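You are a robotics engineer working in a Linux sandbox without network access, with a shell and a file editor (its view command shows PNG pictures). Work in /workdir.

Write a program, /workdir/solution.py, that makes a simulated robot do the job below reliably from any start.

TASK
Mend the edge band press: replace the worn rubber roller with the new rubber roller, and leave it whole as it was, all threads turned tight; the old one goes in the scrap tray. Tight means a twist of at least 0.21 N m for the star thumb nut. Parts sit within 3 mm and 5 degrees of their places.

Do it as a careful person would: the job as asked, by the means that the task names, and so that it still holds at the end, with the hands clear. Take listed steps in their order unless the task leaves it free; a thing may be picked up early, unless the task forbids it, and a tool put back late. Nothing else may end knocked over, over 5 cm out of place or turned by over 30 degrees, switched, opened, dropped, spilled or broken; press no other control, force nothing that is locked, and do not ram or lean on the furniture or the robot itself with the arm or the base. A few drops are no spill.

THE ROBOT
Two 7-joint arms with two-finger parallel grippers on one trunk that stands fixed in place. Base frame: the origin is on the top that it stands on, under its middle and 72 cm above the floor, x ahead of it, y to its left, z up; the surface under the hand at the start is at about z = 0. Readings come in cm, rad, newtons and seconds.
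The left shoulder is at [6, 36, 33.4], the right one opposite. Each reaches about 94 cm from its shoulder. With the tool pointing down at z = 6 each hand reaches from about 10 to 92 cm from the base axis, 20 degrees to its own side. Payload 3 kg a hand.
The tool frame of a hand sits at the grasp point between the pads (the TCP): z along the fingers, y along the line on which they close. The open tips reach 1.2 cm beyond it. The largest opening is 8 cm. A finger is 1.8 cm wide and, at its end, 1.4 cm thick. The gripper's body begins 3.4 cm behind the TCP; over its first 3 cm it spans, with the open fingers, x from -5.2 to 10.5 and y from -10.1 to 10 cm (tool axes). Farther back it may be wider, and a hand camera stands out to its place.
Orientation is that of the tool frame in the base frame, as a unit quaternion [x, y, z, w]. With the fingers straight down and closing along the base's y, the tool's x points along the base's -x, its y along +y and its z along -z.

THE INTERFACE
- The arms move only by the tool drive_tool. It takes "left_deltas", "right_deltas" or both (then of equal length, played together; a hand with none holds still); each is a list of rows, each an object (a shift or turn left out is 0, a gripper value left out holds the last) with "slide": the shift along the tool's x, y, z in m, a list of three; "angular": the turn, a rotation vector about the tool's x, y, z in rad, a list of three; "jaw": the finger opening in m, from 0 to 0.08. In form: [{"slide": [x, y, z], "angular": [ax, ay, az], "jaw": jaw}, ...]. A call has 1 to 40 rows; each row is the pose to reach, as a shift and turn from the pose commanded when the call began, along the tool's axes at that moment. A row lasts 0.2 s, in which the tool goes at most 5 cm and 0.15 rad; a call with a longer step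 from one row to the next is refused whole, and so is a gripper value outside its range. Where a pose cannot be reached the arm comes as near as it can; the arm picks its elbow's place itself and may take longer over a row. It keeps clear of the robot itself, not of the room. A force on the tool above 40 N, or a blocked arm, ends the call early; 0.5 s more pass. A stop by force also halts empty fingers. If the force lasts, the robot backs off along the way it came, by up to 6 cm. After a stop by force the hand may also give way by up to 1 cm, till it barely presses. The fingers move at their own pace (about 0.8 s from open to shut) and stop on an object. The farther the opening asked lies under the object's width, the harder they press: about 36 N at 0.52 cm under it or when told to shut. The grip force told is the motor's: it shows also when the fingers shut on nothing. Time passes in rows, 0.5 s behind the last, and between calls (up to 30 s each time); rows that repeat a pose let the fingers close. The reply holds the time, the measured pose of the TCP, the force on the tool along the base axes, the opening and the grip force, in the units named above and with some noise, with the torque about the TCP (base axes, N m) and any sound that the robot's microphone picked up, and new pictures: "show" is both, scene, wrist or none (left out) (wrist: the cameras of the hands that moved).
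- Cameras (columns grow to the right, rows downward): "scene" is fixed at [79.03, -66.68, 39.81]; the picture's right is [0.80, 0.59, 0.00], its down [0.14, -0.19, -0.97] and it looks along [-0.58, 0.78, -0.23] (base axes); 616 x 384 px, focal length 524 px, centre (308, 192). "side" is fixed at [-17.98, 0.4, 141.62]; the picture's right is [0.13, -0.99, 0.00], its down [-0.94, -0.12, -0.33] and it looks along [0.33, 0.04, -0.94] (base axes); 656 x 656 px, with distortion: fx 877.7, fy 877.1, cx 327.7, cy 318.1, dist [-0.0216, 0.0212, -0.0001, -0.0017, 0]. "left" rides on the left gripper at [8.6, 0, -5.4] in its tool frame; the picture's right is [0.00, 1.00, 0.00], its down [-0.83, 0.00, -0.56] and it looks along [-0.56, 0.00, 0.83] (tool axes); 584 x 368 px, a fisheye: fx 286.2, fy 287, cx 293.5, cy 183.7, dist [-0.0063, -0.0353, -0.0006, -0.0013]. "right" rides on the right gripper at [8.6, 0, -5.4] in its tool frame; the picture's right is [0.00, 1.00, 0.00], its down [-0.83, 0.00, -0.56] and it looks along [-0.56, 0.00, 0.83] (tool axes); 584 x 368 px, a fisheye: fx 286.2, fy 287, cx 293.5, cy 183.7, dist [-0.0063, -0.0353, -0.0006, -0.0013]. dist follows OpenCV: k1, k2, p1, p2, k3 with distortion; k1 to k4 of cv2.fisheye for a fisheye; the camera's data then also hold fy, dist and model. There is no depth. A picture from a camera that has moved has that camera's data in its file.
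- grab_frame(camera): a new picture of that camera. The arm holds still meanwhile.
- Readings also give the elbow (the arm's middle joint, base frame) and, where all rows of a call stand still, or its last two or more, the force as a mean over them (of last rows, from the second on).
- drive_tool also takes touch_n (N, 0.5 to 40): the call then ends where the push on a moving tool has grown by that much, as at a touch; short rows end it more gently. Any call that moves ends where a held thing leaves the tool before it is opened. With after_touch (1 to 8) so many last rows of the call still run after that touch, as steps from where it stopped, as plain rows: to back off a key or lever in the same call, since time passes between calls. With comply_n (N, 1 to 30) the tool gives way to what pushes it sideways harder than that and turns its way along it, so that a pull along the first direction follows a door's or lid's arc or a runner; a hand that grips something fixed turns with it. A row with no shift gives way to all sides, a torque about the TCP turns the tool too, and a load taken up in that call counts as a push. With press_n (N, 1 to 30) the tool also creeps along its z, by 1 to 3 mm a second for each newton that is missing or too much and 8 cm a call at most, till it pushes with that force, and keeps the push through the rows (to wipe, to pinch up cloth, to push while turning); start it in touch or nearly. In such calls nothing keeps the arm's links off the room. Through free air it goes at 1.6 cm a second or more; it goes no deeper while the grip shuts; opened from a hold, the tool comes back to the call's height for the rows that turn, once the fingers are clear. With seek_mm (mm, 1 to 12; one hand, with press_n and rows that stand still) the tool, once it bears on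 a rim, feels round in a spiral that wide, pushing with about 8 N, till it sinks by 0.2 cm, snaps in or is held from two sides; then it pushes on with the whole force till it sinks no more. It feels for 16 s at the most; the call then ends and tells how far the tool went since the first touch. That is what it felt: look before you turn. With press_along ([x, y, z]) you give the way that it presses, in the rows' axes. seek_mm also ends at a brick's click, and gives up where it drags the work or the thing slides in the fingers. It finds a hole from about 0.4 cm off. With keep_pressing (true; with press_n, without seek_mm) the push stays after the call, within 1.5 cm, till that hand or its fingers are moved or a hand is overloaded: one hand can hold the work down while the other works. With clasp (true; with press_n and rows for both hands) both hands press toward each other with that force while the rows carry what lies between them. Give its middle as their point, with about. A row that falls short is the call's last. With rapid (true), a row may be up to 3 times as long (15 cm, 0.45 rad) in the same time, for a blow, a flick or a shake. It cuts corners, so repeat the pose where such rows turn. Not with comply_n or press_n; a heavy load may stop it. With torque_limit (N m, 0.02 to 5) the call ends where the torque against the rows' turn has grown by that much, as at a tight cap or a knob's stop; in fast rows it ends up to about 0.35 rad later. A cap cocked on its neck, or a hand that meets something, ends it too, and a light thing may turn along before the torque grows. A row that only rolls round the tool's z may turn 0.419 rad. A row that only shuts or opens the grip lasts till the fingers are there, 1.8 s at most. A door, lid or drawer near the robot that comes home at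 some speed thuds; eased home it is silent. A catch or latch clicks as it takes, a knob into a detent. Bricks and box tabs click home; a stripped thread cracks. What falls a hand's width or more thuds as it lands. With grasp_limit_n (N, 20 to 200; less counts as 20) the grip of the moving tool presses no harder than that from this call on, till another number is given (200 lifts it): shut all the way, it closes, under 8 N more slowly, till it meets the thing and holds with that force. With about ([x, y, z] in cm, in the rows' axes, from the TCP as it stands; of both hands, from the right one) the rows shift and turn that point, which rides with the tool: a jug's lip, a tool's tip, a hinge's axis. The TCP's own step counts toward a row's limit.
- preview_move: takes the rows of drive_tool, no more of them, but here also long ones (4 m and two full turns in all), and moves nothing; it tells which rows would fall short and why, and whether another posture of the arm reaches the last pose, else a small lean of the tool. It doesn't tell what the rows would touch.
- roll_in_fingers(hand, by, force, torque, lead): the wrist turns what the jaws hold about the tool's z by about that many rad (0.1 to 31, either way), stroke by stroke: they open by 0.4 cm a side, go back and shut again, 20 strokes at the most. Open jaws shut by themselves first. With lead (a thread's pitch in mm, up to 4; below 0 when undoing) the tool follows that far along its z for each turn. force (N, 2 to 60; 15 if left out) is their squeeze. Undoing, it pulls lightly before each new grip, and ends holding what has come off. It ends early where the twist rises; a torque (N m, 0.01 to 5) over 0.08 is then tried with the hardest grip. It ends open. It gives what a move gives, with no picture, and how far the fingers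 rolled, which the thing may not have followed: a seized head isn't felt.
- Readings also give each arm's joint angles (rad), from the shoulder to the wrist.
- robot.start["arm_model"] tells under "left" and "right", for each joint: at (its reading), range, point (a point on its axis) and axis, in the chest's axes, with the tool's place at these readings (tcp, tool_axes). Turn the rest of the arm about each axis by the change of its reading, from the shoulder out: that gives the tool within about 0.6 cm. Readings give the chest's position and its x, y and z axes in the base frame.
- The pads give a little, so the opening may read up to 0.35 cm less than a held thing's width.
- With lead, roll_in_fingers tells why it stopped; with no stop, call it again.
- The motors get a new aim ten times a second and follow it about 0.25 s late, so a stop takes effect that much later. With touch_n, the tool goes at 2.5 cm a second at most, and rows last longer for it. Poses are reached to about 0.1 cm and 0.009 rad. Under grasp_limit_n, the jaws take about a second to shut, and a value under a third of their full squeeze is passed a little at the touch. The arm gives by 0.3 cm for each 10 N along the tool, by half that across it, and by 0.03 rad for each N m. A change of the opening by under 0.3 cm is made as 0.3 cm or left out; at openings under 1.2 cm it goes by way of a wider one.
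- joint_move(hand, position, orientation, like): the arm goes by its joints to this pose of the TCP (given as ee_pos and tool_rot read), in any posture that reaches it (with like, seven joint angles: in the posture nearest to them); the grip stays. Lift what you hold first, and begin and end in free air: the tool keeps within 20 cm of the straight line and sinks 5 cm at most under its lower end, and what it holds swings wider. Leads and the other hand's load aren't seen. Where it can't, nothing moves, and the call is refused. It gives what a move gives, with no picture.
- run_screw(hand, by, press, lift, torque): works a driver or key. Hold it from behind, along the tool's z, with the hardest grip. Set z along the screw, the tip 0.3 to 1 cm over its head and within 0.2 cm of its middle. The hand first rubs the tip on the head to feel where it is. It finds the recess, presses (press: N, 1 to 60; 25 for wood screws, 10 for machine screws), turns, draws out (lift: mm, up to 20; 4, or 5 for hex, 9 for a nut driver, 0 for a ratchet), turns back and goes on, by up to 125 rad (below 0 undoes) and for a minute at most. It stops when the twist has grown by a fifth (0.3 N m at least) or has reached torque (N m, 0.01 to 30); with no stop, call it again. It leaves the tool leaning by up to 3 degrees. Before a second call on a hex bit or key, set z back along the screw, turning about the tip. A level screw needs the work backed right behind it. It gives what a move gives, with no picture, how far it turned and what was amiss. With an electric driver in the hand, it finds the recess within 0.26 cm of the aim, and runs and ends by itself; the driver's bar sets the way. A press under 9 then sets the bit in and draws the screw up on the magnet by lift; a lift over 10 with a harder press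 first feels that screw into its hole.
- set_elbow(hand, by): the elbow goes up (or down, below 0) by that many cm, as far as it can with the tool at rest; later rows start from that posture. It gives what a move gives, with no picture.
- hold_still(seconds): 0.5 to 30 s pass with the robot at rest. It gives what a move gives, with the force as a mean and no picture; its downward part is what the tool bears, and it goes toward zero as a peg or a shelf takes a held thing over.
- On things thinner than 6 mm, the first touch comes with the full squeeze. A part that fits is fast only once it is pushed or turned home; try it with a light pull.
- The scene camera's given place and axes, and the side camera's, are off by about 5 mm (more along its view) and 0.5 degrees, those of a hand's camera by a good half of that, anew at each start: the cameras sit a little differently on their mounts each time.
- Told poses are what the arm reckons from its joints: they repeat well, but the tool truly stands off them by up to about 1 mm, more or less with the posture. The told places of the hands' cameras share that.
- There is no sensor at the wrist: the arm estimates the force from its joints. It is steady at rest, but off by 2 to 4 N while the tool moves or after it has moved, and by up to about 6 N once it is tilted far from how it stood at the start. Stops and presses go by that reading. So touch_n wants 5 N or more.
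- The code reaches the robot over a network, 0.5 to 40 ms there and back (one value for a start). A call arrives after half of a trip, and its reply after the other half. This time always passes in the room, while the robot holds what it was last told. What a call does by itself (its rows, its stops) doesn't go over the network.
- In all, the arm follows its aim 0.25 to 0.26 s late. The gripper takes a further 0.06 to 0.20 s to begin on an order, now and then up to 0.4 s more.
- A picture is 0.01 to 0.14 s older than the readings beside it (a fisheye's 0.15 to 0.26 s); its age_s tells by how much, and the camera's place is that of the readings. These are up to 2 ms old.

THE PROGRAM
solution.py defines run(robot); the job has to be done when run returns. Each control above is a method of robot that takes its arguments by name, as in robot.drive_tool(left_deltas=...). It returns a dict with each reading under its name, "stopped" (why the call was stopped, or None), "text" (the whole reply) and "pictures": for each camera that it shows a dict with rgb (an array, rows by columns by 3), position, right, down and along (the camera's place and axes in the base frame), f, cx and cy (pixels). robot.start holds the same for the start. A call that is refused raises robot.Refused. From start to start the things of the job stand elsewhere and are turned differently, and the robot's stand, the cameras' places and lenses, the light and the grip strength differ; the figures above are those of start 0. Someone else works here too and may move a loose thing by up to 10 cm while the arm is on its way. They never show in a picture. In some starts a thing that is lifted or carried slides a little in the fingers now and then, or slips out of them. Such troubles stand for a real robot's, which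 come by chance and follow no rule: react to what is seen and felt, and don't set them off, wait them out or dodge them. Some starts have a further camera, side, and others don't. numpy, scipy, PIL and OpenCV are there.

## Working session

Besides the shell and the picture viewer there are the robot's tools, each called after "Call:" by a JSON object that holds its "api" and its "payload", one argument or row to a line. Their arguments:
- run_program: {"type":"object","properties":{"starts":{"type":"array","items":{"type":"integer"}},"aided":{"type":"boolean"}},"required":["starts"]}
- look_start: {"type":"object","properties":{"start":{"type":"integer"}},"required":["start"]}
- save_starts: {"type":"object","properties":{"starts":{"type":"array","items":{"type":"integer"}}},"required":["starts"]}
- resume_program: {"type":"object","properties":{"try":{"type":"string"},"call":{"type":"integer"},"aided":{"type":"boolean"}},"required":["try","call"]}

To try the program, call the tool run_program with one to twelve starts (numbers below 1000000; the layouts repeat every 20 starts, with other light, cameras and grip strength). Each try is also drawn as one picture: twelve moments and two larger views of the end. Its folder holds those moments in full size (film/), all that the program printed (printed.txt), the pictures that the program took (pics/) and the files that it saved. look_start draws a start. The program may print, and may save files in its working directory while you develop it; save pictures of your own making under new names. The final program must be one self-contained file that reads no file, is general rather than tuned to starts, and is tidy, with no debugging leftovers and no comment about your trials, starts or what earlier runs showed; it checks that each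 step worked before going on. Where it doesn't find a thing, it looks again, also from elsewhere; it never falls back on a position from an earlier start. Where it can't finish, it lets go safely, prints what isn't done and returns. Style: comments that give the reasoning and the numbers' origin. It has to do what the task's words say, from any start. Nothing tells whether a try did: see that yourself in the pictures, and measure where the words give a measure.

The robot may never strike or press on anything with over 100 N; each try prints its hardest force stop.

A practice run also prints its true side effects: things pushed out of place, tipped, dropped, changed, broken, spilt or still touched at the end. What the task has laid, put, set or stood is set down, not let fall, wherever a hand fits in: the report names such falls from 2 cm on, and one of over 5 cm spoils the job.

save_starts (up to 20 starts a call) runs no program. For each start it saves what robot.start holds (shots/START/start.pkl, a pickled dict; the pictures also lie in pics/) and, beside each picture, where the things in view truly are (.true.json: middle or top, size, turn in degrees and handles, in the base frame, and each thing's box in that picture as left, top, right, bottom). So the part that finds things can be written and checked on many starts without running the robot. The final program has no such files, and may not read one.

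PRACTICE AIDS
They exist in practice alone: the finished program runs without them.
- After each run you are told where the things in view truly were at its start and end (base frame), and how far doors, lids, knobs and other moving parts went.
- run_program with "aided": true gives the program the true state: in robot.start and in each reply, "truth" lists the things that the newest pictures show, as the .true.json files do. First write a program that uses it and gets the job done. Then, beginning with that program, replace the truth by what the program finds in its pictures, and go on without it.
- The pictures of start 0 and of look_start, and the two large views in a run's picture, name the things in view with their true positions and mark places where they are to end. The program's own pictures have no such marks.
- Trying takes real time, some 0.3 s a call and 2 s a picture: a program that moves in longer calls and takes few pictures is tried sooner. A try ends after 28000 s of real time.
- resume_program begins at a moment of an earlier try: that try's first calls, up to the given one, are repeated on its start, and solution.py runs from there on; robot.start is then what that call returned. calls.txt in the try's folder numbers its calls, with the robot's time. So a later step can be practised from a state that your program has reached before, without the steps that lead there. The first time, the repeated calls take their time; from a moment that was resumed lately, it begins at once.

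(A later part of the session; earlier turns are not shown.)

```bash
cd /workdir && cat src/c_arm.py src/d_workplace.py
```

```text
# -------------------------------------------------------------------- arms

class Arm:
    """One arm: its readings, its moves, and the part that it holds."""
    REACH = (30, 77)     # from the shoulder, with the fingers down near the board
    WRIST = (-3.2, 1.5)  # rad; nearer to the last joint's stops the elbow swings aside
    TOUCH = 9            # N; the force reading wanders by up to 6 N on the move

    def __init__(self, robot, side):
        self.robot, self.side, self.reading = robot, side, robot.start
        self.sign = 1 if side == 'right' else -1  # the left arm is the right one's mirror image
        self.shoulder = np.array([6.0, -36.0 * self.sign])
        self.parked = False
        self.mount, self.wood = np.zeros(6), None
        self.opening = 8.0
        self.part = None  # the part that it holds, or held last
        self.load = None  # a copy of the held part, placed in the tool frame

    def read(self, name):
        return self.reading[f'{self.side}_{name}']

    @property
    def pos(self):
        return np.array(self.read('ee_pos'), float)

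    @property
    def rot(self):
        return Rotation.from_quat(self.read('tool_rot')).as_matrix()

    @property
    def wrist(self):
        return self.read('joint angles')[6]

    def carried(self, pos=None, rot=None):
        """The held part as it is now, or as it would be with the hand at this pose."""
        pos, rot = self.pos if pos is None else pos, self.rot if rot is None else rot
        return self.load.at(pos + rot @ self.load.pos, rot @ self.load.rot)

    # -- what the arm can do

    def bearing(self, pos):
        x, y = pos[:2] - self.shoulder
        return np.degrees(np.arctan2(y, x))

    def wrist_at(self, pos, rot):
        """The last joint's angle (rad) at a pose: it makes up the bearing less the yaw."""
        middle = np.degrees(np.mean(self.WRIST))
        return np.radians(middle + wrap(self.sign * (self.bearing(pos) - heading(rot)) - middle))

    def yaw_at(self, pos, wrist):
        return self.bearing(pos) - self.sign * np.degrees(wrist)

    def near(self, pos):
        return self.REACH[0] <= length(pos[:2] - self.shoulder) <= self.REACH[1]

    def reaches(self, pos, rot):
        return self.near(pos) and self.WRIST[0] < self.wrist_at(pos, rot) < self.WRIST[1] + 0.1

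    def swing(self, pos, rot):
        """The change of yaw to a pose, the way round that the last joint allows."""
        # An elbow that has swung aside may have taken the hand beyond the usual range.
        now = self.wrist + np.radians(wrap(np.degrees(self.wrist_at(self.pos, self.rot) - self.wrist)))
        return self.yaw_at(pos, self.wrist_at(pos, rot)) - self.yaw_at(self.pos, now)

    def can_follow(self, poses):
        rows = self.rows(self.thinned(poses, 6, 0.4))
        rows = rows[::-(len(rows) // 40 + 1)][::-1]  # 40 at the most, with the last among them
        return 'short' not in self.robot.preview_move(**{f'{self.side}_deltas': rows})['text']

    # -- moves

    def call(self, control, **arguments):
        """Give an order.  Returns why it was stopped, or an empty text."""
        try:
            self.reading = getattr(self.robot, control)(**arguments)
        except self.robot.Refused as reason:
            raise Mishap(f'the {self.side} arm refused an order ({reason})') from reason
        return self.reading['stopped'] or ''

    def drive(self, rows, **options):
        stop = self.call('drive_tool', **{f'{self.side}_deltas': rows}, **options)
        if self.load and ('left the tool' in stop or not self.grips()):
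            part, self.load = self.carried(), None
            raise Slip(self, part)
        return stop

    def grips(self):
        """Empty fingers close to the opening asked; a part keeps them 0.45 or more above it."""
        return self.read('finger_gap') > self.opening + 0.25

    def thinned(self, poses, step, angle):
        """Poses along a path from here, no farther apart than step (cm) and angle (rad)."""
        path = [(self.pos, self.rot), *poses]
        turns = [spin_between(a[1], b[1]) for a, b in zip(path, path[1:])]
        efforts = [max(length(b[0] - a[0]) / step, length(t) / angle, 1e-6)
                   for a, b, t in zip(path, path[1:], turns)]
        ends = np.cumsum(efforts)
        result = []
        for at in np.linspace(0, ends[-1], int(ends[-1]) + 2)[1:]:
            k = min(np.searchsorted(ends, at), len(ends) - 1)
            share = 1 - (ends[k] - at) / efforts[k]
            (start, rot), (end, _) = path[k], path[k + 1]
            result.append((start + share * (end - start), rot @ spin(share * turns[k])))
        return result

    def rows(self, poses):
        """Rows count from the measured pose, so each call also makes up the last one's miss."""
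        rows, last = [], np.zeros(3)
        for pos, rot in poses:
            vector = spin_between(self.rot, rot)
            # Beyond half a turn, go on the same way round.
            beyond = vector * (1 - 2 * np.pi / max(length(vector), 1e-9))
            last = min(vector, beyond, key=lambda option: length(option - last))
            rows.append({'slide': ((pos - self.pos) @ self.rot / 100).tolist(),
                         'angular': last.tolist()})
        return rows

    def follow(self, poses, step):
        """Go along a path through free air; a row lasts 0.2 s and may turn 0.15 rad."""
        poses = self.thinned(poses, step, 0.13)
        poses.append(poses[-1])
        for first in range(0, len(poses), 40):
            if self.drive(self.rows(poses[first:first + 40])):
                raise Mishap(f'the {self.side} hand was stopped on its way')
        pos, rot = poses[-1]
        if length(pos - self.pos) > 0.8 or length(spin_between(self.rot, rot)) > 0.08:
            raise Mishap(f'the {self.side} hand fell short of its aim')

    def feel(self, pos, rot=None, step=0.3, force=TOUCH):
        """Go straight to a pose, slowly; True if a touch ended the move."""
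        poses = self.thinned([(pos, self.rot if rot is None else rot)], step, 0.05)
        return any(self.drive(self.rows(poses[first:first + 40]), touch_n=force)
                   for first in range(0, len(poses), 40))

    def feel_to(self, z, expected=None, step=0.3, force=TOUCH):
        """Go straight up or down to height z; True if something is in the way.

        The force reading now and then feigns a touch, so one that comes unexpected
        counts only if the hand stops at the same height again.
        """
        aim, rot, last = np.r_[self.pos[:2], z], self.rot, np.inf
        while self.feel(aim, rot, step, force):
            height = self.pos[2]
            if abs(height - last) < 0.15 or (expected is not None and abs(height - expected) < 0.2):
                return True
            last, step = height, min(step, 0.2)
        return False

    def land(self, z):
        """Sink till something bears, which should be at height z; the last of it at half speed."""
        return self.feel_to(z + 0.35) or self.feel_to(z - 0.45, z, 0.15)

    def rock_down(self, pos, rot):
        """Sink 3 mm from a pose while sweeping 2 mm to all sides of it.

        That brings each hole of a long part over its peg before the part tilts much:
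        with one end caught it turns in the fingers under 2 N, which is too little to feel.
        """
        corners = [(0, 0), (0, 1), (0, -1), (0.6, -1), (0.6, 1), (-0.6, 1), (-0.6, -1),
                   (0, -1), (0, 1), (0, -0.6), (0, 0)]
        depths = np.linspace(0, 0.3, len(corners))
        path = [(pos + rot @ (0.2 * x, 0.2 * y, depth), rot) for (x, y), depth in zip(corners, depths)]
        self.drive(self.rows(self.thinned(path, 0.08, 0.05)[:40]))

    def seek(self):
        """Let the arm's own spiral search find the peg that the held part rests on."""
        self.drive([{}] * 2, press_n=self.TOUCH, seek_mm=4)

    def set_jaws(self, opening):
        self.opening = min(opening, 8.0)
        self.drive([{'jaw': self.opening / 100}] * 2)

    def let_go(self, opening):
        self.load = None
        self.set_jaws(opening)

    def take_posture(self, pos, rot, joints=None):
        """Go to a pose by the joints; unless told otherwise, with the elbow straight up."""
        if joints is None:
            joints = list(self.read('joint angles'))
            joints[::2] = self.sign * np.radians(self.bearing(pos)), 0, 0, self.wrist_at(pos, rot)
        self.call('joint_move', hand=self.side, position=pos.tolist(),
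                  orientation=Rotation.from_matrix(rot).as_quat().tolist(), like=list(joints))

    def unwind(self):
        """Turning nuts swings the elbow aside bit by bit, and a tilt may flip the wrist."""
        bearing = np.radians(self.bearing(self.pos))
        aside = (self.read('elbow')[:2] - self.shoulder) @ (-np.sin(bearing), np.cos(bearing))
        if abs(aside) > 5 or abs(self.read('joint angles')[4]) > 1:
            self.take_posture(self.pos, self.rot)

    def high_pose(self, bearing):
        return np.r_[self.shoulder, 54] + 50 * turn('z', bearing)[:, 0], down(bearing)

    def park(self, terrain):
        """Make room for the other arm, straight ahead: there are shelves to the right.

        The shoulder is wide along its second axis, so the joints (worked out from the
        arm's model) turn its narrow side to the board.
        """
        if not self.parked:
            if not self.travel(*self.high_pose(0), terrain):
                self.take_posture(np.r_[self.pos[:2], 40], self.rot)
            self.take_posture(*self.high_pose(0), (0.7, -0.21, -0.61, 1.72, -0.12, 1.59, 0.1))
            self.parked = True

    def unpark(self):
        if self.parked:
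            self.take_posture(*self.high_pose(45 * self.sign))
            self.parked = False

    def look(self):
        # The picture is up to 0.26 s older than the pose told with it.
        self.call('hold_still', seconds=0.5)
        picture = self.robot.grab_frame(camera=self.side)['pictures'][self.side]
        return View(picture, self.mount)

    def route(self, pos, rot, terrain, spare, via):
        """A path to a pose, or to the lowest free place over it.

        Seen from above it is straight, or leads through via, where the hand then turns.
        A load goes no higher than it must, so that it comes to no harm should it slip out.
        """
        cloud = hand_cloud(self.load.width if self.load else self.opening)
        margin, gap = (1.2, 0.9 + spare) if self.load else (1.8, 1.5)
        if self.load:
            cloud = np.vstack([cloud, self.load.cloud()])
        swing = self.swing(pos, rot)
        lean = spin_between(self.rot, turn('z', -swing) @ rot)
        # Each corner is a place and the share of the turn that is done there.
        corners = [np.r_[self.pos, 0], np.r_[pos, 1]]
        if via is not None:
            corners[1:1] = np.r_[via, 0], np.r_[via, 1]
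        steps = (0.8, 0.8, 0.8, 1 / max(abs(swing) / 5, length(lean) / 0.08, 1))
        points = np.vstack([np.linspace(a, b, int(length((b - a) / steps)) + 2)
                            for a, b in zip(corners, corners[1:])])
        places = points[:, :3]
        rots = [turn('z', swing * share) @ self.rot @ spin(lean * share) for share in points[:, 3]]
        need = np.array([place[2] + gap - terrain.clearance(place + cloud @ turned.T, margin)
                         for place, turned in zip(places, rots)])
        end = np.r_[pos[:2], max(pos[2], need[-1])]
        need = np.max([need, np.r_[need[1:], need[-1]], np.r_[need[0], need[:-1]]], axis=0)
        kept = [0, -1] if self.load else slice(None)
        need[kept] = np.maximum(need, places[:, 2])[kept]
        # Rise once and sink once, rather than dip between two things.
        places[:, 2] = np.minimum(np.maximum.accumulate(need), np.maximum.accumulate(need[::-1])[::-1])
        return [*zip(places, rots), (end, rot)]

    def travel(self, pos, rot, terrain, spare=0.0):
        """Go to a pose, or as near over it as is free.  False if the arm finds no way."""
        clear_of_robot = np.array([36, np.clip(pos[1], -12, 12), max(pos[2], self.pos[2])])
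        for via in (None, self.pos, pos, clear_of_robot):
            path = self.route(pos, rot, terrain, spare, via)
            if max(place[2] for place, _ in path) < CEILING and self.can_follow([*path, (pos, rot)]):
                self.follow(path, 1.5 if self.load else 3.0)
                return True
        return False

    def stroke(self, angle, regrip=None, **options):
        """Turn a nut by angle (rad, clockwise).

        regrip is (opening, advance): first loosen the fingers so far, follow the nut along
        its thread by so much, and turn back to the far end of the wrist's range.
        """
        def roll(start, end, advance):
            count = int(abs(end - start) / 0.41) + 1  # a pure roll may be 0.419 rad a row
            return [{'angular': [0, 0, start + (end - start) * k / count],
                     'slide': [0, 0, advance / 100]} for k in range(1, count + 1)]

        rows, back, advance = [], 0.0, 0.0
        if regrip:
            loose, advance = regrip
            back = self.sign * (self.stroke_start(angle) - self.wrist)
            rows = [{'jaw': loose / 100}, *roll(0, 0, advance), *roll(0, back, advance)]
            rows += [rows[-1], dict(rows[-1], jaw=self.opening / 100)]
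        return self.drive(rows + roll(back, back + angle, advance), **options)

    def stroke_start(self, angle):
        return self.WRIST[0] if angle * self.sign > 0 else self.WRIST[1]


# ------------------------------------------------------ finding the things

class Workplace:
    """The arms, the things on the board, and the ways of finding out where these are."""

    def __init__(self, robot):
        self.right, self.left = Arm(robot, 'right'), Arm(robot, 'left')
        self.press = None       # the frame of the press, once it is found
        self.first_look = None  # the press and a view of it, to measure shifts against

        # The long parts are laid by in front of the press, far enough apart for the
        # fingers; the small ones to the right of them, out of their way.
        aside = (10, -18)
        holes = [circle(0.5, 0, y, 0.4) for y in (-STUD, -5, 0, 5, STUD)]
        self.nuts = [Nut('star nut', (3.2, 2.1), ('red',), (0, y, 13.55), aside, 1.7)
                     for y in (-STUD, STUD)]
        self.guard = Part('finger guard', (5.2, 23.6, 0.5), ('yellow',), (0, 0, 12.25),
                          (20, 0), 1.05, guard_stripes(), (1.8,))
        self.spacers = [Part('spacer sleeve', (2.0, 1.8), ('black',), (0, y, 11.1), aside, 1.4)
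                        for y in (-STUD, STUD)]
        self.yoke = Part('yoke', (2.8, 22.8, 0.8), ('steel', 'black'), (0, 0, 9.8),
                         (13, 0), 1.3, holes, (4.4, 2.6, 1.1))
        self.collar = Part('brass collar', (2.8, 1.2), ('yellow',), (0, 0, 8.8), aside, 1.35)
        self.worn = Part('worn roller', (4.4, 4.0), ('brown', 'black', 'yellow'), (0, 0, 6.2),
< truncated lines 306-341 >
...other.parked:
            other.park(self.terrain())
        arm.unpark()
        return arm

    def arm_for(self, pos):
        """The right arm if it can work there, since only its camera is calibrated."""
        return self.left if self.left.near(pos) and not self.right.near(pos) else self.right

    def view_from(self, arm, pos, rot):
        """A picture with the hand at this pose, or None if it cannot get there."""
        if not self.use(arm).travel(pos, rot, self.terrain()):
            return None
        if pos[2] > 30:
            arm.unwind()
        view = arm.look()
        view.yaw = heading(rot)
        # The wood's colour is the median over the board (before that is found, over the
        # bench in front of the robot, most of which the board covers).
        x, y = np.meshgrid(np.arange(-6, 25), np.arange(-35, 36))
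        points = np.c_[x.ravel(), y.ravel(), np.full(x.size, BOARD)]
        if self.press is None:
            points += (24, 5, 0)
        else:
            points = self.press.world(points)
            points = points[self.terrain().height(points, 1.8) < BOARD + 0.1]
        pixels = view.project(points)
        pixels = pixels[view.inside(pixels)]
        if len(pixels) > 100 or arm.wood is None:
            arm.wood = np.median(sample(view.tint, pixels), axis=0)
        view.wood = arm.wood
        return view

    def overviews(self):
        """Views from high up with the camera nearly straight down, each from a new place."""
        for x, y in ((9, -10), (2, 0), (16, 2), (8, -24), (9, 12)):
            pos = np.array([24.0 + x, 8 + y, 36]) if self.press is None else self.press.world([x, y, 36])
            view = self.right.near(pos) and self.view_from(self.right, pos, down(0, 25))
            if view:
                yield view

    def close_view(self, part, unlike=None):
        """A near view of the place where the part is thought to be.

        It comes from a side where nothing hides the part, for a long part broadside, and
        if unlike is a yaw, from well away from that.
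        """
        arm, others, everything = self.use(self.arm_for(part.pos)), self.terrain(part), self.terrain()
        rim = part.at(part.pos + 0.3 * UP).corners()
        options = []
        for yaw in np.arange(0, 360, 15) + heading(part.rot) * (not part.round):
            rot = down(yaw)
            # 27 degrees off the vertical puts the part a little above the picture's middle.
            sight = turn('z', yaw) @ turn('y', -27) @ -UP
            for farther in (0, 4, 8, 13):
                eye = part.pos - (16 + 0.4 * part.half.max() + farther) * sight
                pos = eye - rot @ CAMERA
                hand = pos + hand_cloud(arm.opening) @ rot.T
                if arm.reaches(pos, rot) and everything.clearance(hand, 1.8) > 1.5:
                    lines = rim + np.linspace(0.03, 1, 50)[:, None, None] * (eye - rim)
                    hidden = (lines[..., 2] < others.height(lines)).any(0).mean()
                    cost = 8 * hidden + farther / 6 + abs(arm.swing(pos, rot)) / 180
                    if unlike is not None:
                        cost += 6 * (abs(wrap(yaw - unlike)) < 70)
                    elif not part.round:
                        cost += 4 * abs(np.sin(np.radians(yaw - heading(part.rot))))
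                    options.append((cost, pos, rot))
                    break
        options.sort(key=lambda option: option[0])
        return next(filter(None, (self.view_from(arm, pos, rot) for _, pos, rot in options)), None)

    # -- reading a view

    def blobs(self, part, view):
        """The patches of the part's colours that no other thing accounts for, of a fitting size."""
        rings = []
        for solid in self.solids(part):
            if set(solid.colours) & set(part.colours):
                rings.append(solid.shown().outline(view.eye))
            elif solid is self.guard and 'black' in part.colours:
                rings += [solid.world(mark) for mark in solid.marks]
        alike = cv2.dilate(view.cover(rings).astype(np.uint8), np.ones((7, 7))) > 0
        pixels = view.pixels()
        ground = view.on_plane(pixels, BOARD)
        if self.press is None:
            beyond = np.hypot(ground[..., 0] - 25, ground[..., 1] / 2) > 24
        else:
            # The leaflets show the parts too, and the bench is as grey as steel.
            x, y, _ = np.moveaxis(self.press.local(ground), -1, 0)
            back, side = (-8, 42) if 'steel' in part.colours else (-20, 48)
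            beyond = (x > 26) | (x < back) | (np.abs(y) > side)
        unseen = beyond | ~view.inside(pixels)
        blind = alike | unseen
        mask = (view.coloured(part.colours) & ~unseen).astype(np.uint8)
        count, labels = cv2.connectedComponents(cv2.morphologyEx(mask, cv2.MORPH_OPEN, np.ones((3, 3))))
        labels[blind] = 0
        found = []
        for label in np.nonzero(np.bincount(labels.ravel(), minlength=count)[1:] > 40)[0] + 1:
            blob = Blob(view, labels == label, blind)
            drawn = view.cover([rough_pose(part, blob, BOARD + part.half[2]).shown().outline(view.eye)])
            if 0.2 < len(blob.points) / max(drawn.sum(), 1) < 3.5:
                found.append(blob)
        return found

    def nearest_blob(self, part, view):
        if view is None:
            return None
        expected = view.project(part.pos)
        return min(self.blobs(part, view), key=lambda blob: length(blob.middle - expected), default=None)

    def resting_poses(self, part, blob, terrain, upright=False):
        """The part fitted to a blob in each way that it may rest on what lies behind that."""
        ray = blob.view.eye + np.outer(np.arange(5, 90, 0.1), blob.view.rays(blob.middle))
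        poses = []
        for rot, height in part.rests(heading(rough_pose(part, blob, BOARD).rot)):
            if rot[2, 2] > 0.9 or not upright:
                support = terrain.height(ray[np.argmax(ray[:, 2] - height <= terrain.height(ray))])
                pose = part.at(rough_pose(part, blob, support + height).pos, rot)
                poses.append(fit_outline(pose, [blob], 3))
        return poses

    def best_pose(self, part, blobs, terrain):
        """The pose that best explains two blobs seen from different sides, and its overlap."""
        # The left camera is not calibrated, so its two views may disagree by a cm or more.
        agree = 0.5 if self.arm_for(part.pos) is self.right else 1.6
        options = []
        for pose in self.resting_poses(part, blobs[0], terrain):
            other = fit_outline(pose, blobs[1:], 2)
            if length(other.pos - pose.pos) < agree:
                # A part mostly rests flat, so that wins over a free fit that is no better.
                score = (blobs[0].overlap(pose) + blobs[1].overlap(other)) / 2 + 0.04
                options.append((score, pose.at((pose.pos + other.pos) / 2), 'level'))
        if part.seat is not None:
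            middle = crossing(blobs)[0]
            starts = [rough_pose(part, blobs[0], middle[2]).at(middle), self.seat_of(part)]
            if part.round:
                starts += [part.at(middle, turn('z', yaw) @ turn('y', lean))
                           for yaw in range(0, 360, 60) for lean in (50, 90)]
            for start in starts:
                pose = fit_outline(start, blobs, 6)
                options.append((np.mean([blob.overlap(pose) for blob in blobs]), pose, 'askew'))
        return max(options, key=lambda option: option[0], default=(0, part, 'askew'))

    def examine(self, part):
        """Look closely where the part is thought to be.  True if it is there; its pose is then set."""
        terrain = self.terrain(part)
        blob = self.nearest_blob(part, self.close_view(part))
        if blob is None:
            return False
        pose = max(self.resting_poses(part, blob, terrain, upright=True), key=blob.overlap)
        state = 'level'
        # One view will do for a part that stands as the hand left it, or as it was last seen.
        if part.state != 'level' or blob.overlap(pose) < 0.82 or length(pose.pos - part.pos) > 1.2:
            if length(blob.middle - blob.view.project(part.pos)) > 45:
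                part.put(pose, 'askew')
                blob = self.nearest_blob(part, self.close_view(part))
            other = blob and self.close_view(part, unlike=blob.view.yaw)
            pairs = [[blob, second] for second in self.blobs(part, other)] if other else []
            if not pairs:
                return False
            score, pose, state = self.best_pose(part, min(pairs, key=lambda p: crossing(p)[1]), terrain)
            if score < 0.6:
                return False
        # Of two like ends the higher counts as the top.  If the part lies, it is the end that
        # did before, or else the one away from the press, as after toppling off the board.
        top = 10 * UP + (2 * part.rot[:, 2] + (pose.pos - self.press.pos) / 50) * (1, 1, 0)
        if part.EITHER_WAY_UP and pose.rot[:, 2] @ top < 0:
            pose = pose.at(pose.pos, pose.rot @ turn('y', 180))
        if pose.lean() > 12:
            state = 'askew'
        if state == 'level' and part.marks:
            pose = fit_marks(pose, blob.view)
        if part.seat is not None and pose.lean() < 8:
            off = pose.pos - self.seat_of(part).pos
            if length(off[:2]) < 0.6 and abs(off[2]) < 1.0:
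                pose, state = self.seat_of(part), 'seated'
        part.put(pose, state)
        part.seen_from = blob.view.yaw
        return True

    def glimpses(self, part, view):
        """Likely poses of a part in an overview, the best fitting first."""
        terrain = self.terrain(part)
        options = [(blob.overlap(pose), pose) for blob in self.blobs(part, view)
                   for pose in [max(self.resting_poses(part, blob, terrain, True), key=blob.overlap)]]
        return [pose for score, pose in sorted(options, key=lambda option: -option[0]) if score > 0.3]

    def feel_yoke(self):
        """Find the yoke if it is on its pegs, where it looks like the steel round it.

        Seen end on, it then hides the coloured roller and base along its middle.  The shut
        fingers feel how high its ends are, and so press it home if it only hangs.
        """
        arm, seat = self.right, self.seat_of(self.yoke)
        if self.view_of_press(90).shows(Solid((1.6, 16, 0.1), seat.pos, seat.rot, seat.colours)) < 0.9:
            return False
        arm.set_jaws(0)
        self.yoke.put(seat.at(seat.pos + 4.4 * UP), 'askew')  # the highest that it can be
        heights = {}
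        for y in (-7.4, 7.4, -7.4):  # midway between a pin and a stud
            pos = seat.world([0, y, seat.half[2] + FINGERTIP])
            if not arm.travel(pos, seat.rot @ down(90), self.terrain()):
                raise Mishap('the right hand cannot get at the yoke')
            arm.land(pos[2])
            heights[y] = arm.pos[2] - pos[2]
            arm.follow([(pos + 6 * UP, arm.rot)], 1.5)
        if max(heights.values()) < 0.25:
            self.yoke.put(seat, 'seated')
        else:
            tilt = turn('x', np.degrees(np.arctan2(heights[7.4] - heights[-7.4], 14.8)))
            self.yoke.put(seat.at(seat.pos + np.mean([*heights.values()]) * UP, seat.rot @ tilt), 'askew')
        return True

    def locate(self, part):
        """Find a loose thing: first where it should be, then all over the board."""
        if part is self.yoke and length(self.press.local(part.pos)[:2]) < 4 and self.feel_yoke():
            return
        if part.state != 'unknown' and self.examine(part):
            return
        part.state = 'unknown'
        for view in self.overviews():
            for pose in self.glimpses(part, view)[:3]:
                part.put(pose, 'askew')
                if self.examine(part):
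                    return
                part.state = 'unknown'
        raise Stuck(f'the {part.name} is not to be found')

    def take_stock(self, also=()):
        """Check in an overview that the loose things, and also these, are where they should be."""
        view = next(self.overviews(), None)
        if view is None:
            raise Mishap('the right hand finds no way to a view of the board')
        for part in self.things:
            if (part.state in ('level', 'askew') or part in also) and view.shows(part) < 0.4:
                self.locate(part)

    # -- the press

    def find_press(self):
        """Find the press by its yellow guard, and calibrate the right camera on the stripes."""
        for overview in self.overviews():
            # Seen against the board, the raised guard looks larger than it is.
            poses = [(blob, fit_outline(rough_pose(self.guard, blob, self.guard.seat[2]), [blob], 3))
                     for blob in self.blobs(self.guard, overview)]
            poses = [pose for blob, pose in poses if blob.overlap(pose) > 0.7]
            if not poses:
                continue
            guard = poses[0]
            for part in self.stack:
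                part.state = 'seated'
            self.set_press(Solid((0, 0), np.r_[guard.pos[:2], 0], guard.rot))
            # Turns of the hand show the mount's shift, moves along the guard its twist,
            # and different heights its lean.
            views = [self.view_from(self.right, self.press.world(pos), self.press.rot @ down(yaw))
                     for pos, yaw in (((3, -7, 25), 0), ((1, 5, 19), 0), ((0, 0, 18.5), 90),
                                      ((0, 5, 19), 180), ((-1, -6, 21), 180))]
            views = list(filter(None, views))
            if len(views) < 4:
                continue
            mount, guard, miss = calibrate(guard, views)
            if miss < 0.6:
                self.right.mount = mount
                overview.correct(mount)
                self.set_press(Solid((0, 0), np.r_[guard.pos[:2], 0], guard.rot))
                self.first_look = (self.press, self.view_of_press())
                return overview
        raise Stuck('the press is not to be found')

    def view_of_press(self, yaw=0):
        view = self.view_from(self.right, self.press.world([0, 0, 19]), self.press.rot @ down(yaw))
        if view is None:
            raise Mishap('the right hand finds no way to a view of the press')
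        return view

    def check_press(self):
        """The press is not fixed to the board, and the work on it may have shifted it."""
        self.set_press(follow_press(self.press, self.view_of_press(), *self.first_look))

    def survey(self):
        """Find the press, the tray and the new roller."""
        overview = self.find_press()
        for part in (self.tray, self.new):
            poses = self.glimpses(part, overview)
            if poses:
                part.put(poses[0], 'askew')
        for part in (self.tray, self.new):
            if part.state == 'unknown':
                self.locate(part)
```

```bash
cd /workdir && cat src/e_job.py
```

```text
# ----------------------------------------------------------------- the job

PITCH = 0.125     # of the studs' thread
ENGAGED = 0.76    # length of thread in a tight nut, which makes 6.1 turns
STROKE = 4.7      # rad; as much as the wrist can turn in one go
# The job asks for 0.21 N m.  The torque reading is off by up to 0.1 N m, and the fingers
# slip on the star at about 0.5 N m.
TIGHT = 0.33
TRIES = 10


class Job(Workplace):

    # -- taking a part and putting it down

    def fits(self, arm, part, pos, rot, terrain, room):
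        """Whether the open hand has room at a pose: (cost, height to add, opening), or None.

        It may go up to room higher.  A wide opening and a wide berth are preferred; the
        wide opening is for parts that are known only roughly.
        """
        if not arm.reaches(pos, rot):
            return None
        choices = [(1.5, 1.2), (1.4, 0.8), (1.2, 0.4), (0.8, 0.2)]
        if arm is self.left or part.state == 'askew':
            choices.insert(0, (3.0, 1.2))
        for rank, (extra, margin) in enumerate(choices):
            opening = min(part.width + extra, 8.0)
            lack = max(0, 0.06 - terrain.clearance(pos + hand_cloud(opening) @ rot.T, margin))
            if lack <= room:
                return rank + 2 * lack, lack, opening
        return None

    def grasps(self, arm, part):
        """The poses at which an arm can take a part, the best first: (position, turn, opening)."""
        terrain, options = self.terrain(part), []
        for cost, pos, rot, room in part.holds():
            fit = self.fits(arm, part, pos, rot, terrain, room)
            if fit:
                cost += fit[0] + abs(arm.swing(pos, rot)) / 360
                if part.state == 'level' and part.seen_from is not None:
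                    # A look tells less well how far off a part is than how far aside, so
                    # let the fingers, which centre it, close along the line of sight.
                    cost += abs(np.cos(np.radians(heading(rot) - part.seen_from)))
                options.append((cost, pos + fit[1] * UP, rot, fit[2]))
        return [option[1:] for option in sorted(options, key=lambda option: option[0])]

    def approach(self, arm, part, grasps):
        """Bring the open fingers down round a part, by the first grasp that the arm can follow."""
        terrain = self.terrain()
        self.use(arm)
        for pos, rot, opening in grasps[:8]:
            if opening != arm.opening:
                arm.set_jaws(opening)
            if arm.travel(pos, rot, terrain):
                break
        else:
            raise Mishap(f'the {arm.side} hand cannot get at the {part.name}')
        stopped = arm.feel(pos + 0.6 * UP, rot, 0.5) and arm.feel(pos + 0.6 * UP, rot)
        if not stopped:
            arm.feel(pos + 0.3 * UP, rot)
            arm.feel(pos, rot, 0.15) and arm.feel(pos, rot, 0.15)
        if arm.pos[2] > pos[2] + 0.25:
            raise Mishap(f'something is in the way of the fingers at the {part.name}')

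    def grip(self, arm, part):
        """Close on a part; 0.8 under its width the fingers press with their full force."""
        arm.set_jaws(part.width - 0.8)
        if not arm.grips() or arm.read('finger_gap') > part.width + 0.5:
            part.state = 'askew'
            raise Mishap(f'the fingers did not close on the {part.name} as they should')

    def hold(self, arm, part, pose):
        """Note that the part, at this pose, is now in the hand; the fingers have centred it."""
        offset = (pose.pos - arm.pos) @ arm.rot * (1, 0, 1)
        rot = arm.rot.T @ pose.rot
        if not part.round:
            # They have also squared it up.
            side = np.sign(rot[1, 0]) * np.array([0.0, 1.0, 0.0])
            up = rot[:, 2] * (1, 0, 1) / length(rot[::2, 2])
            rot = np.c_[side, np.cross(up, side), up]
        arm.load, arm.part = part.at(offset, rot), part
        part.state = 'unknown'

    def lift_clear(self, arm, spare=0.0):
        """Raise the held part straight up off its pegs or from between its neighbours."""
        rise = -self.terrain().clearance(arm.carried().cloud(), 0.4)
        height, rot = arm.pos[2] + max(rise, 0) + 0.6 + spare, arm.rot
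        # A bore that rubs on its pin takes a firmer pull than a touch.
        if not arm.feel_to(height, step=0.45) or not arm.feel_to(height, step=0.2, force=2 * arm.TOUCH):
            return
        # A tilted long part wedges on its pegs, the more so the harder it is pulled.  It comes
        # free when its low end is raised; which end that is, trying shows.
        for tilt in () if arm.load.round else (6, -6, 9, -9):
            arm.feel(arm.pos - 0.1 * UP)
            arm.feel(arm.pos + 0.8 * UP, rot @ turn('y', tilt), 0.15)
            if not arm.feel_to(height):
                return
        raise Mishap(f'the {arm.part.name} sticks')

    def pick(self, arm, part):
        if part in self.nuts and part.state == 'seated':
            return self.unscrew(part)
        self.approach(arm, part, self.grasps(self.use(arm), part))
        self.grip(arm, part)
        self.hold(arm, part, part)
        return self.lift_clear(arm)

    def release(self, arm, opening, pose, state):
        """Open the fingers, note where the part is, and draw the hand up out of the way."""
        arm.part.put(pose, state)
        arm.let_go(opening)
        self.withdraw(arm)

    def withdraw(self, arm):
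        hand = arm.pos + hand_cloud(arm.opening) @ arm.rot.T
        rise = 1.5 - self.terrain().clearance(hand, 1.8)
        if rise > 0:
            arm.follow([(arm.pos + rise * UP, arm.rot)], 1.5)

    def turns_for(self, arm):
        """The turns of the hand in which it may put down what it holds."""
        load = arm.load
        if not load.round:
            return [self.press.rot @ turn('z', flip) @ load.rot.T for flip in (0, 180)]
        tilt, lean = load.righting(load.rot[:, 2])
        # A cylinder as high as it is wide falls upright from up to 45 degrees; 30 is safe.
        if lean > 30 and load.EITHER_WAY_UP:
            tilt = np.clip(wrap(2 * (tilt + np.sign(tilt) * lean + 90)) / 2, -35, 50)
        return [down(yaw, tilt) for yaw in range(0, 360, 10)]

    def placings(self, arm, middle, terrain):
        """Poses of the hand that bring the held part's middle there, the best first."""
        options = []
        for rot in self.turns_for(arm):
            pos = middle - rot @ arm.load.pos
            if arm.load.round and abs(arm.carried(pos, rot).rot[2, 2]) < 0.99:
                pos[2] -= terrain.clearance(arm.carried(pos, rot).cloud())
            # Where the fingertips reach lower than the part, it slides the last 3 mm itself.
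            fit = self.fits(arm, arm.load, pos, rot, terrain, 0.4)
            if fit:
                options.append((fit[0] + abs(arm.swing(pos, rot)) / 360, pos + fit[1] * UP, rot, fit[2]))
        return sorted(options, key=lambda option: option[0])

    def set_down(self, arm, pos, rot, opening, terrain, spare=0.0):
        """Carry the part to a pose, lower it till it rests, and let go.  False if there is no way."""
        if not arm.travel(pos, rot, terrain, spare):
            return False
        if arm.pos[2] > pos[2] + spare + 1.5:
            arm.follow([(pos + (spare + 1.2) * UP, rot)], 1.2)
        arm.land(pos[2])
        # A part that has slid in the fingers touches earlier, but not by more than this.
        if arm.pos[2] > pos[2] + 1.0:
            raise Mishap(f'something lies where the {arm.part.name} was to go')
        pose = arm.carried()
        level = abs(pose.rot[2, 2]) > 0.98 and (pose.EITHER_WAY_UP or pose.lean() < 90)
        if level:
            middle = np.r_[pose.pos[:2], terrain.height(pose.pos) + pose.half[2]]
            pose = pose.at(middle, np.eye(3) if pose.round else turn('z', heading(pose.rot)))
        self.release(arm, opening, pose, 'level' if level else 'askew')
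        return True

    def lay_by(self, arm, spare=0.0):
        """Put the held part on the nearest bare piece of board that both hands can work at."""
        part, terrain = arm.part, self.terrain()
        upright = arm.load.rot[2, 2] < -0.95
        x, y = np.meshgrid(np.arange(7, 23, 0.5), np.arange(-34, 20.0))
        spots = np.c_[x.ravel(), y.ravel(), np.full(x.size, BOARD + part.half[2])]
        costs = np.hypot(*(spots[:, :2] - part.spot).T)
        if part.round and upright:
            costs += 30 * (np.abs(spots[:, 1]) < 16)  # keep off the long parts' way
        previews = 0
        for middle in self.press.world(spots[np.argsort(costs)]):
            footprint = part.at(middle, self.press.rot).cloud()
            shared = part not in (self.worn, self.new) or self.left.near(middle)
            if (not self.right.near(middle) or not shared or terrain.height(footprint).min() < BOARD - 0.1
                    or terrain.height(footprint, 1.8 if upright else 4.0).max() > BOARD + 0.1):
                continue
            for cost, pos, rot, opening in self.placings(arm, middle, terrain)[::3][:4]:
                if cost < 2.6 and previews < 24:
                    previews += 1
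                    if self.set_down(arm, pos, rot, opening, terrain, spare):
                        return
        raise Mishap(f'there is no free place for the {part.name}')

    def make_ready(self, part, arm):
        """See to it that the part stands level and well measured where this arm can take it."""
        for _ in range(5):
            if part.state != 'seated':
                self.locate(part)
            grasps = self.grasps(arm, part)
            if grasps and part.state != 'askew' and (part.round or self.central(part, grasps[0])):
                return
            self.move_aside(part)
        raise Mishap(f'the {part.name} will not stand')

    @staticmethod
    def central(part, grasp):
        return abs(part.local(grasp[0])[1]) < 0.5

    def move_aside(self, part):
        first = self.arm_for(part.pos)
        arm = first if self.grasps(first, part) else self.left if first is self.right else self.right
        self.pick(arm, part)
        self.lay_by(arm)

    # -- the nuts

    def held_by_thread(self):
        """Pull lightly; if the nut does not come, let the pull off again."""
        arm = self.right
        start, rot = arm.pos, arm.rot
        held = arm.feel_to(start[2] + 0.9, start[2], step=0.15)
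        if held:
            arm.follow([(start, rot)], 1.0)
        return held

    def unscrew(self, nut):
        arm = self.use(self.right)
        pos = nut.world([0, 0, nut.grip - nut.half[2] + ENGAGED * (nut.strokes == 0)])
        loose = nut.width + 0.8
        wrists = arm.stroke_start(-STROKE) - np.arange(4)
        self.approach(arm, nut, [(pos, down(arm.yaw_at(pos, wrist)), loose + 0.5) for wrist in wrists])
        self.grip(arm, nut)
        advance = 0.0
        for _ in range(nut.STROKES + 6):
            if nut.strokes == 0:
                self.hold(arm, nut, nut.at(nut.pos + ENGAGED * UP))
                if not self.held_by_thread():
                    return self.lift_clear(arm)
                arm.load, nut.state = None, 'seated'
            if arm.stroke(-STROKE, (loose, advance)) or not arm.grips():
                nut.state = 'askew'
                raise Mishap('the nut could not be turned')
            nut.strokes = max(nut.strokes - 1, 0)
            advance = -PITCH * STROKE / (2 * np.pi)
        raise Mishap('the nut does not come off')

    def screw_on(self, nut):
        """Start the held nut on its stud and run it down.  False if the thread did not take."""
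        arm, terrain = self.right, self.terrain()
        middle = self.seat_of(nut).pos + ENGAGED * UP
        rot = down(arm.yaw_at(middle, arm.stroke_start(STROKE)))
        pos = middle - rot @ arm.load.pos
        self.lower_onto_pegs(pos, rot, terrain, 0.25)
        # The fingers must not open before the thread holds the nut.
        for _ in range(2):
            arm.stroke(STROKE)
            if self.held_by_thread():
                break
            self.lift_clear(arm)
            self.lower_onto_pegs(pos, rot, terrain, -0.1)
        else:
            return False
        nut.put(self.seat_of(nut), 'seated')
        arm.load, nut.strokes = None, 1
        # Quick strokes up to a turn short of the seat.
        while nut.strokes < 7:
            nut.strokes += 1
            if arm.stroke(STROKE, (nut.width + 0.8, PITCH * STROKE / (2 * np.pi)), torque_limit=0.45):
                break
        return True

    def tighten(self, nut):
        """Turn the nut in the fingers till the twist has risen to TIGHT twice running."""
        arm, turned, stops = self.right, nut.strokes * STROKE, 0
        nut.strokes = nut.STROKES
        for _ in range(7):
            stop = arm.call('roll_in_fingers', hand='right', by=8 if stops == 0 else 2, force=30,
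                            lead=10 * PITCH, torque=TIGHT)
            turned += arm.reading['fingers rolled']
            stops = stops + 1 if 'twist' in stop else 0
            if stops == 2:
                break
        arm.set_jaws(nut.width + 1.5)
        self.withdraw(arm)
        if stops < 2:
            raise Mishap('the nut does not come tight')
        # It must have run down nearly its whole thread, or something under it sits high.
        if turned / (2 * np.pi) * PITCH < ENGAGED - 0.2:
            raise Mishap('the nut came tight too early')

    # -- building up

    def lower_onto_pegs(self, pos, rot, terrain, slack):
        """Lower the held part to its seat.  False if it stays more than slack above that."""
        arm = self.right
        if not arm.travel(pos, rot, terrain):
            raise Mishap(f'the hand finds no way to the seat of the {arm.part.name}')
        for ledge in arm.load.ledges:
            arm.feel(pos + (ledge + 0.1) * UP, rot)
            arm.rock_down(pos + (ledge - 0.1) * UP, rot)
        arm.feel(np.r_[pos[:2], arm.pos[2] - 0.3], rot)
        arm.land(pos[2])
        for _ in range(4):
            if arm.pos[2] < pos[2] + slack:
                return True
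            before = arm.pos[2]
            arm.seek()
            if arm.pos[2] > before - 0.15:
                break
        return arm.pos[2] < pos[2] + slack

    def slip_on(self, part):
        """Put the held part on its pegs.  False if it will not go down."""
        arm, terrain = self.right, self.terrain()
        seat = self.seat_of(part)
        options = self.placings(arm, seat.pos, terrain)
        if not options:
            raise Mishap(f'there is no room for the hand at the seat of the {part.name}')
        _, pos, rot, opening = options[0]
        # The lowest place at which a part can catch leaves its middle 0.7 above its seat.
        if not self.lower_onto_pegs(pos, rot, terrain, 0.55):
            return False
        self.release(arm, opening, seat, 'seated')
        return True

    # -- the steps, each of which is tried again after a mishap

    def stand_new_roller(self):
        """This comes first, so that the press is not taken apart in vain."""
        self.make_ready(self.new, self.right)

    def take_off(self, part):
        self.take_stock()
        if part.state != 'seated':
            self.locate(part)
        self.move_aside(part)

    def scrap(self, part):
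        self.take_stock()
        for _ in range(4):
            self.locate(self.tray)
            if part.state != 'seated':
                self.locate(part)
                if self.tray.contains(part):
                    return
            arm = self.arm_for(self.tray.pos)
            if part.state == 'askew' or not self.grasps(arm, part) or (arm is self.left and part.state == 'seated'):
                self.move_aside(part)
                continue
            self.pick(arm, part)
            terrain = self.terrain()
            middle = np.r_[self.tray.pos[:2], terrain.height(self.tray.pos) + part.half[2]]
            options = self.placings(arm, middle, terrain)[:8]
            if not any(self.set_down(arm, *option[1:], terrain) for option in options):
                raise Mishap('the hand cannot get into the tray')
        raise Mishap('the worn roller is not in the tray')

    def put_on(self, part):
        self.take_stock()
        self.check_press()
        self.make_ready(part, self.right)
        self.pick(self.right, part)
        if not (self.screw_on(part) if part in self.nuts else self.slip_on(part)):
            raise Mishap(f'the {part.name} did not go on')
        if part in self.nuts:
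            self.tighten(part)

    def inspect(self):
        """A last look at what can still be seen: the guard, the nuts and the tray."""
        outer = (self.guard, *self.nuts)
        self.scrap(self.worn)
        self.take_stock(outer)
        for part in outer:
            if part.state != 'seated':
                raise Stuck(f'the {part.name} is not in its place')

    # -- mishaps

    def recover(self, mishap):
        """Get both hands empty and clear after a mishap."""
        for _ in range(4):
            try:
                for arm in (self.right, self.left):
                    if arm.load:
                        self.get_rid_of_load(arm)
                    elif isinstance(mishap, Slip) and mishap.arm is arm:
                        # It has fallen about straight down.
                        pose = mishap.last_seen
                        ground = self.terrain().height(pose.pos) + pose.half[2]
                        arm.part.put(pose.at(np.r_[pose.pos[:2], min(ground, pose.pos[2])]), 'askew')
                    if arm.part and arm.pos[2] < 30:
                        arm.set_jaws(max(arm.opening, arm.part.width + 1.2))
                    self.withdraw(arm)
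                return
            except Mishap as further:
                print(f'While recovering: {further}.')
                mishap = further

    def get_rid_of_load(self, arm):
        """Lay the held part by; failing that, lower it where it is till it rests."""
        try:
            # A long part may have turned in the fingers, so that one end hangs low.
            droop = 0 if arm.load.round else 2.0
            self.lift_clear(arm, droop)
            self.lay_by(arm, droop)
        except Slip:
            raise
        except Mishap:
            if arm.load:
                arm.feel_to(FINGERTIP)
                self.release(arm, arm.load.width + 1.2, arm.carried(), 'askew')

    def persist(self, step, *arguments):
        for _ in range(TRIES):
            try:
                return step(*arguments)
            except Mishap as mishap:
                print(f'Trying again, as {mishap}.')
                self.recover(mishap)
        raise Stuck(f'a step failed {TRIES} times')

    def steps(self):
        """What is to be done, in order: (what it achieves, the step, its part if any)."""
        above = self.stack[:-1]
        return [('things found', self.survey),
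                ('new roller made ready', self.stand_new_roller),
                *((f'{part.name} taken off', self.take_off, part) for part in above),
                ('worn roller put in the scrap tray', self.scrap, self.worn),
                *((f'{part.name} put on', self.put_on, part) for part in (self.new, *above[::-1])),
                ('work inspected', self.inspect)]

    def clear_hands(self):
        for arm in (self.right, self.left):
            try:
                if arm.load:
                    self.get_rid_of_load(arm)
                self.withdraw(arm)
                arm.park(self.terrain())
            except Mishap as mishap:
                print(f'While clearing the hands: {mishap}.')


def run(robot):
    job = Job(robot)
    to_do = job.steps()
    try:
        while to_do:
            job.persist(*to_do[0][1:])
            to_do.pop(0)
        print('The press is mended, and the worn roller is in the scrap tray.')
    except Stuck as reason:
        print(f'Stopped, as {reason}.  Not done: {", ".join(step[0] for step in to_do)}.')
    job.clear_hands()
```

```bash
cd /workdir && sed -n 1,75p src/d_workplace.py
```

```text
# ------------------------------------------------------ finding the things

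class Workplace:
    """The arms, the things on the board, and the ways of finding out where these are."""

    def __init__(self, robot):
        self.right, self.left = Arm(robot, 'right'), Arm(robot, 'left')
        self.press = None       # the frame of the press, once it is found
        self.first_look = None  # the press and a view of it, to measure shifts against

        # The long parts are laid by in front of the press, far enough apart for the
        # fingers; the small ones to the right of them, out of their way.
        aside = (10, -18)
        holes = [circle(0.5, 0, y, 0.4) for y in (-STUD, -5, 0, 5, STUD)]
        self.nuts = [Nut('star nut', (3.2, 2.1), ('red',), (0, y, 13.55), aside, 1.7)
                     for y in (-STUD, STUD)]
        self.guard = Part('finger guard', (5.2, 23.6, 0.5), ('yellow',), (0, 0, 12.25),
                          (20, 0), 1.05, guard_stripes(), (1.8,))
        self.spacers = [Part('spacer sleeve', (2.0, 1.8), ('black',), (0, y, 11.1), aside, 1.4)
                        for y in (-STUD, STUD)]
        self.yoke = Part('yoke', (2.8, 22.8, 0.8), ('steel', 'black'), (0, 0, 9.8),
                         (13, 0), 1.3, holes, (4.4, 2.6, 1.1))
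        self.collar = Part('brass collar', (2.8, 1.2), ('yellow',), (0, 0, 8.8), aside, 1.35)
        self.worn = Part('worn roller', (4.4, 4.0), ('brown', 'black', 'yellow'), (0, 0, 6.2),
                         aside, 3.4)
        self.new = Part('new roller', (4.4, 4.0), ('orange',), (0, 0, 6.2), aside, 3.4)
        self.tray = Tray('scrap tray', (10, 12, 3.5), ('blue',))
        self.stack = [*self.nuts, self.guard, *self.spacers, self.yoke, self.collar, self.worn]
        self.things = [*self.stack, self.new, self.tray]

    # -- what is known

    def seat_of(self, part):
        return part.at(self.press.world(part.seat), self.press.rot)

    def set_press(self, press):
        self.press = press
        for part in self.things:
            if part.state == 'seated':
                part.put(self.seat_of(part), 'seated')

    def solids(self, without=None):
        if self.press is None:
            return list(ROBOT)
        fixtures = [solid.at(self.press.world(solid.pos), self.press.rot @ solid.rot)
                    for solid in press_fixtures()]
        things = [part for part in self.things if part is not without and part.state != 'unknown']
        if without is self.tray:
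            # What lies in the tray goes with it.
            things = [part for part in things if not self.tray.contains(part)]
        return [*ROBOT, *fixtures, *things]

    def terrain(self, without=None):
        return Terrain([piece for solid in self.solids(without) for piece in solid.pieces()])

    # -- getting a view

    def use(self, arm):
        other = self.left if arm is self.right else self.right
        if not other.parked:
            other.park(self.terrain())
        arm.unpark()
        return arm

    def arm_for(self, pos):
        """The right arm if it can work there, since only its camera is calibrated."""
        return self.left if self.left.near(pos) and not self.right.near(pos) else self.right

    def view_from(self, arm, pos, rot):
        """A picture with the hand at this pose, or None if it cannot get there."""
        if not self.use(arm).travel(pos, rot, self.terrain()):
            return None
        if pos[2] > 30:
            arm.unwind()
        view = arm.look()
```

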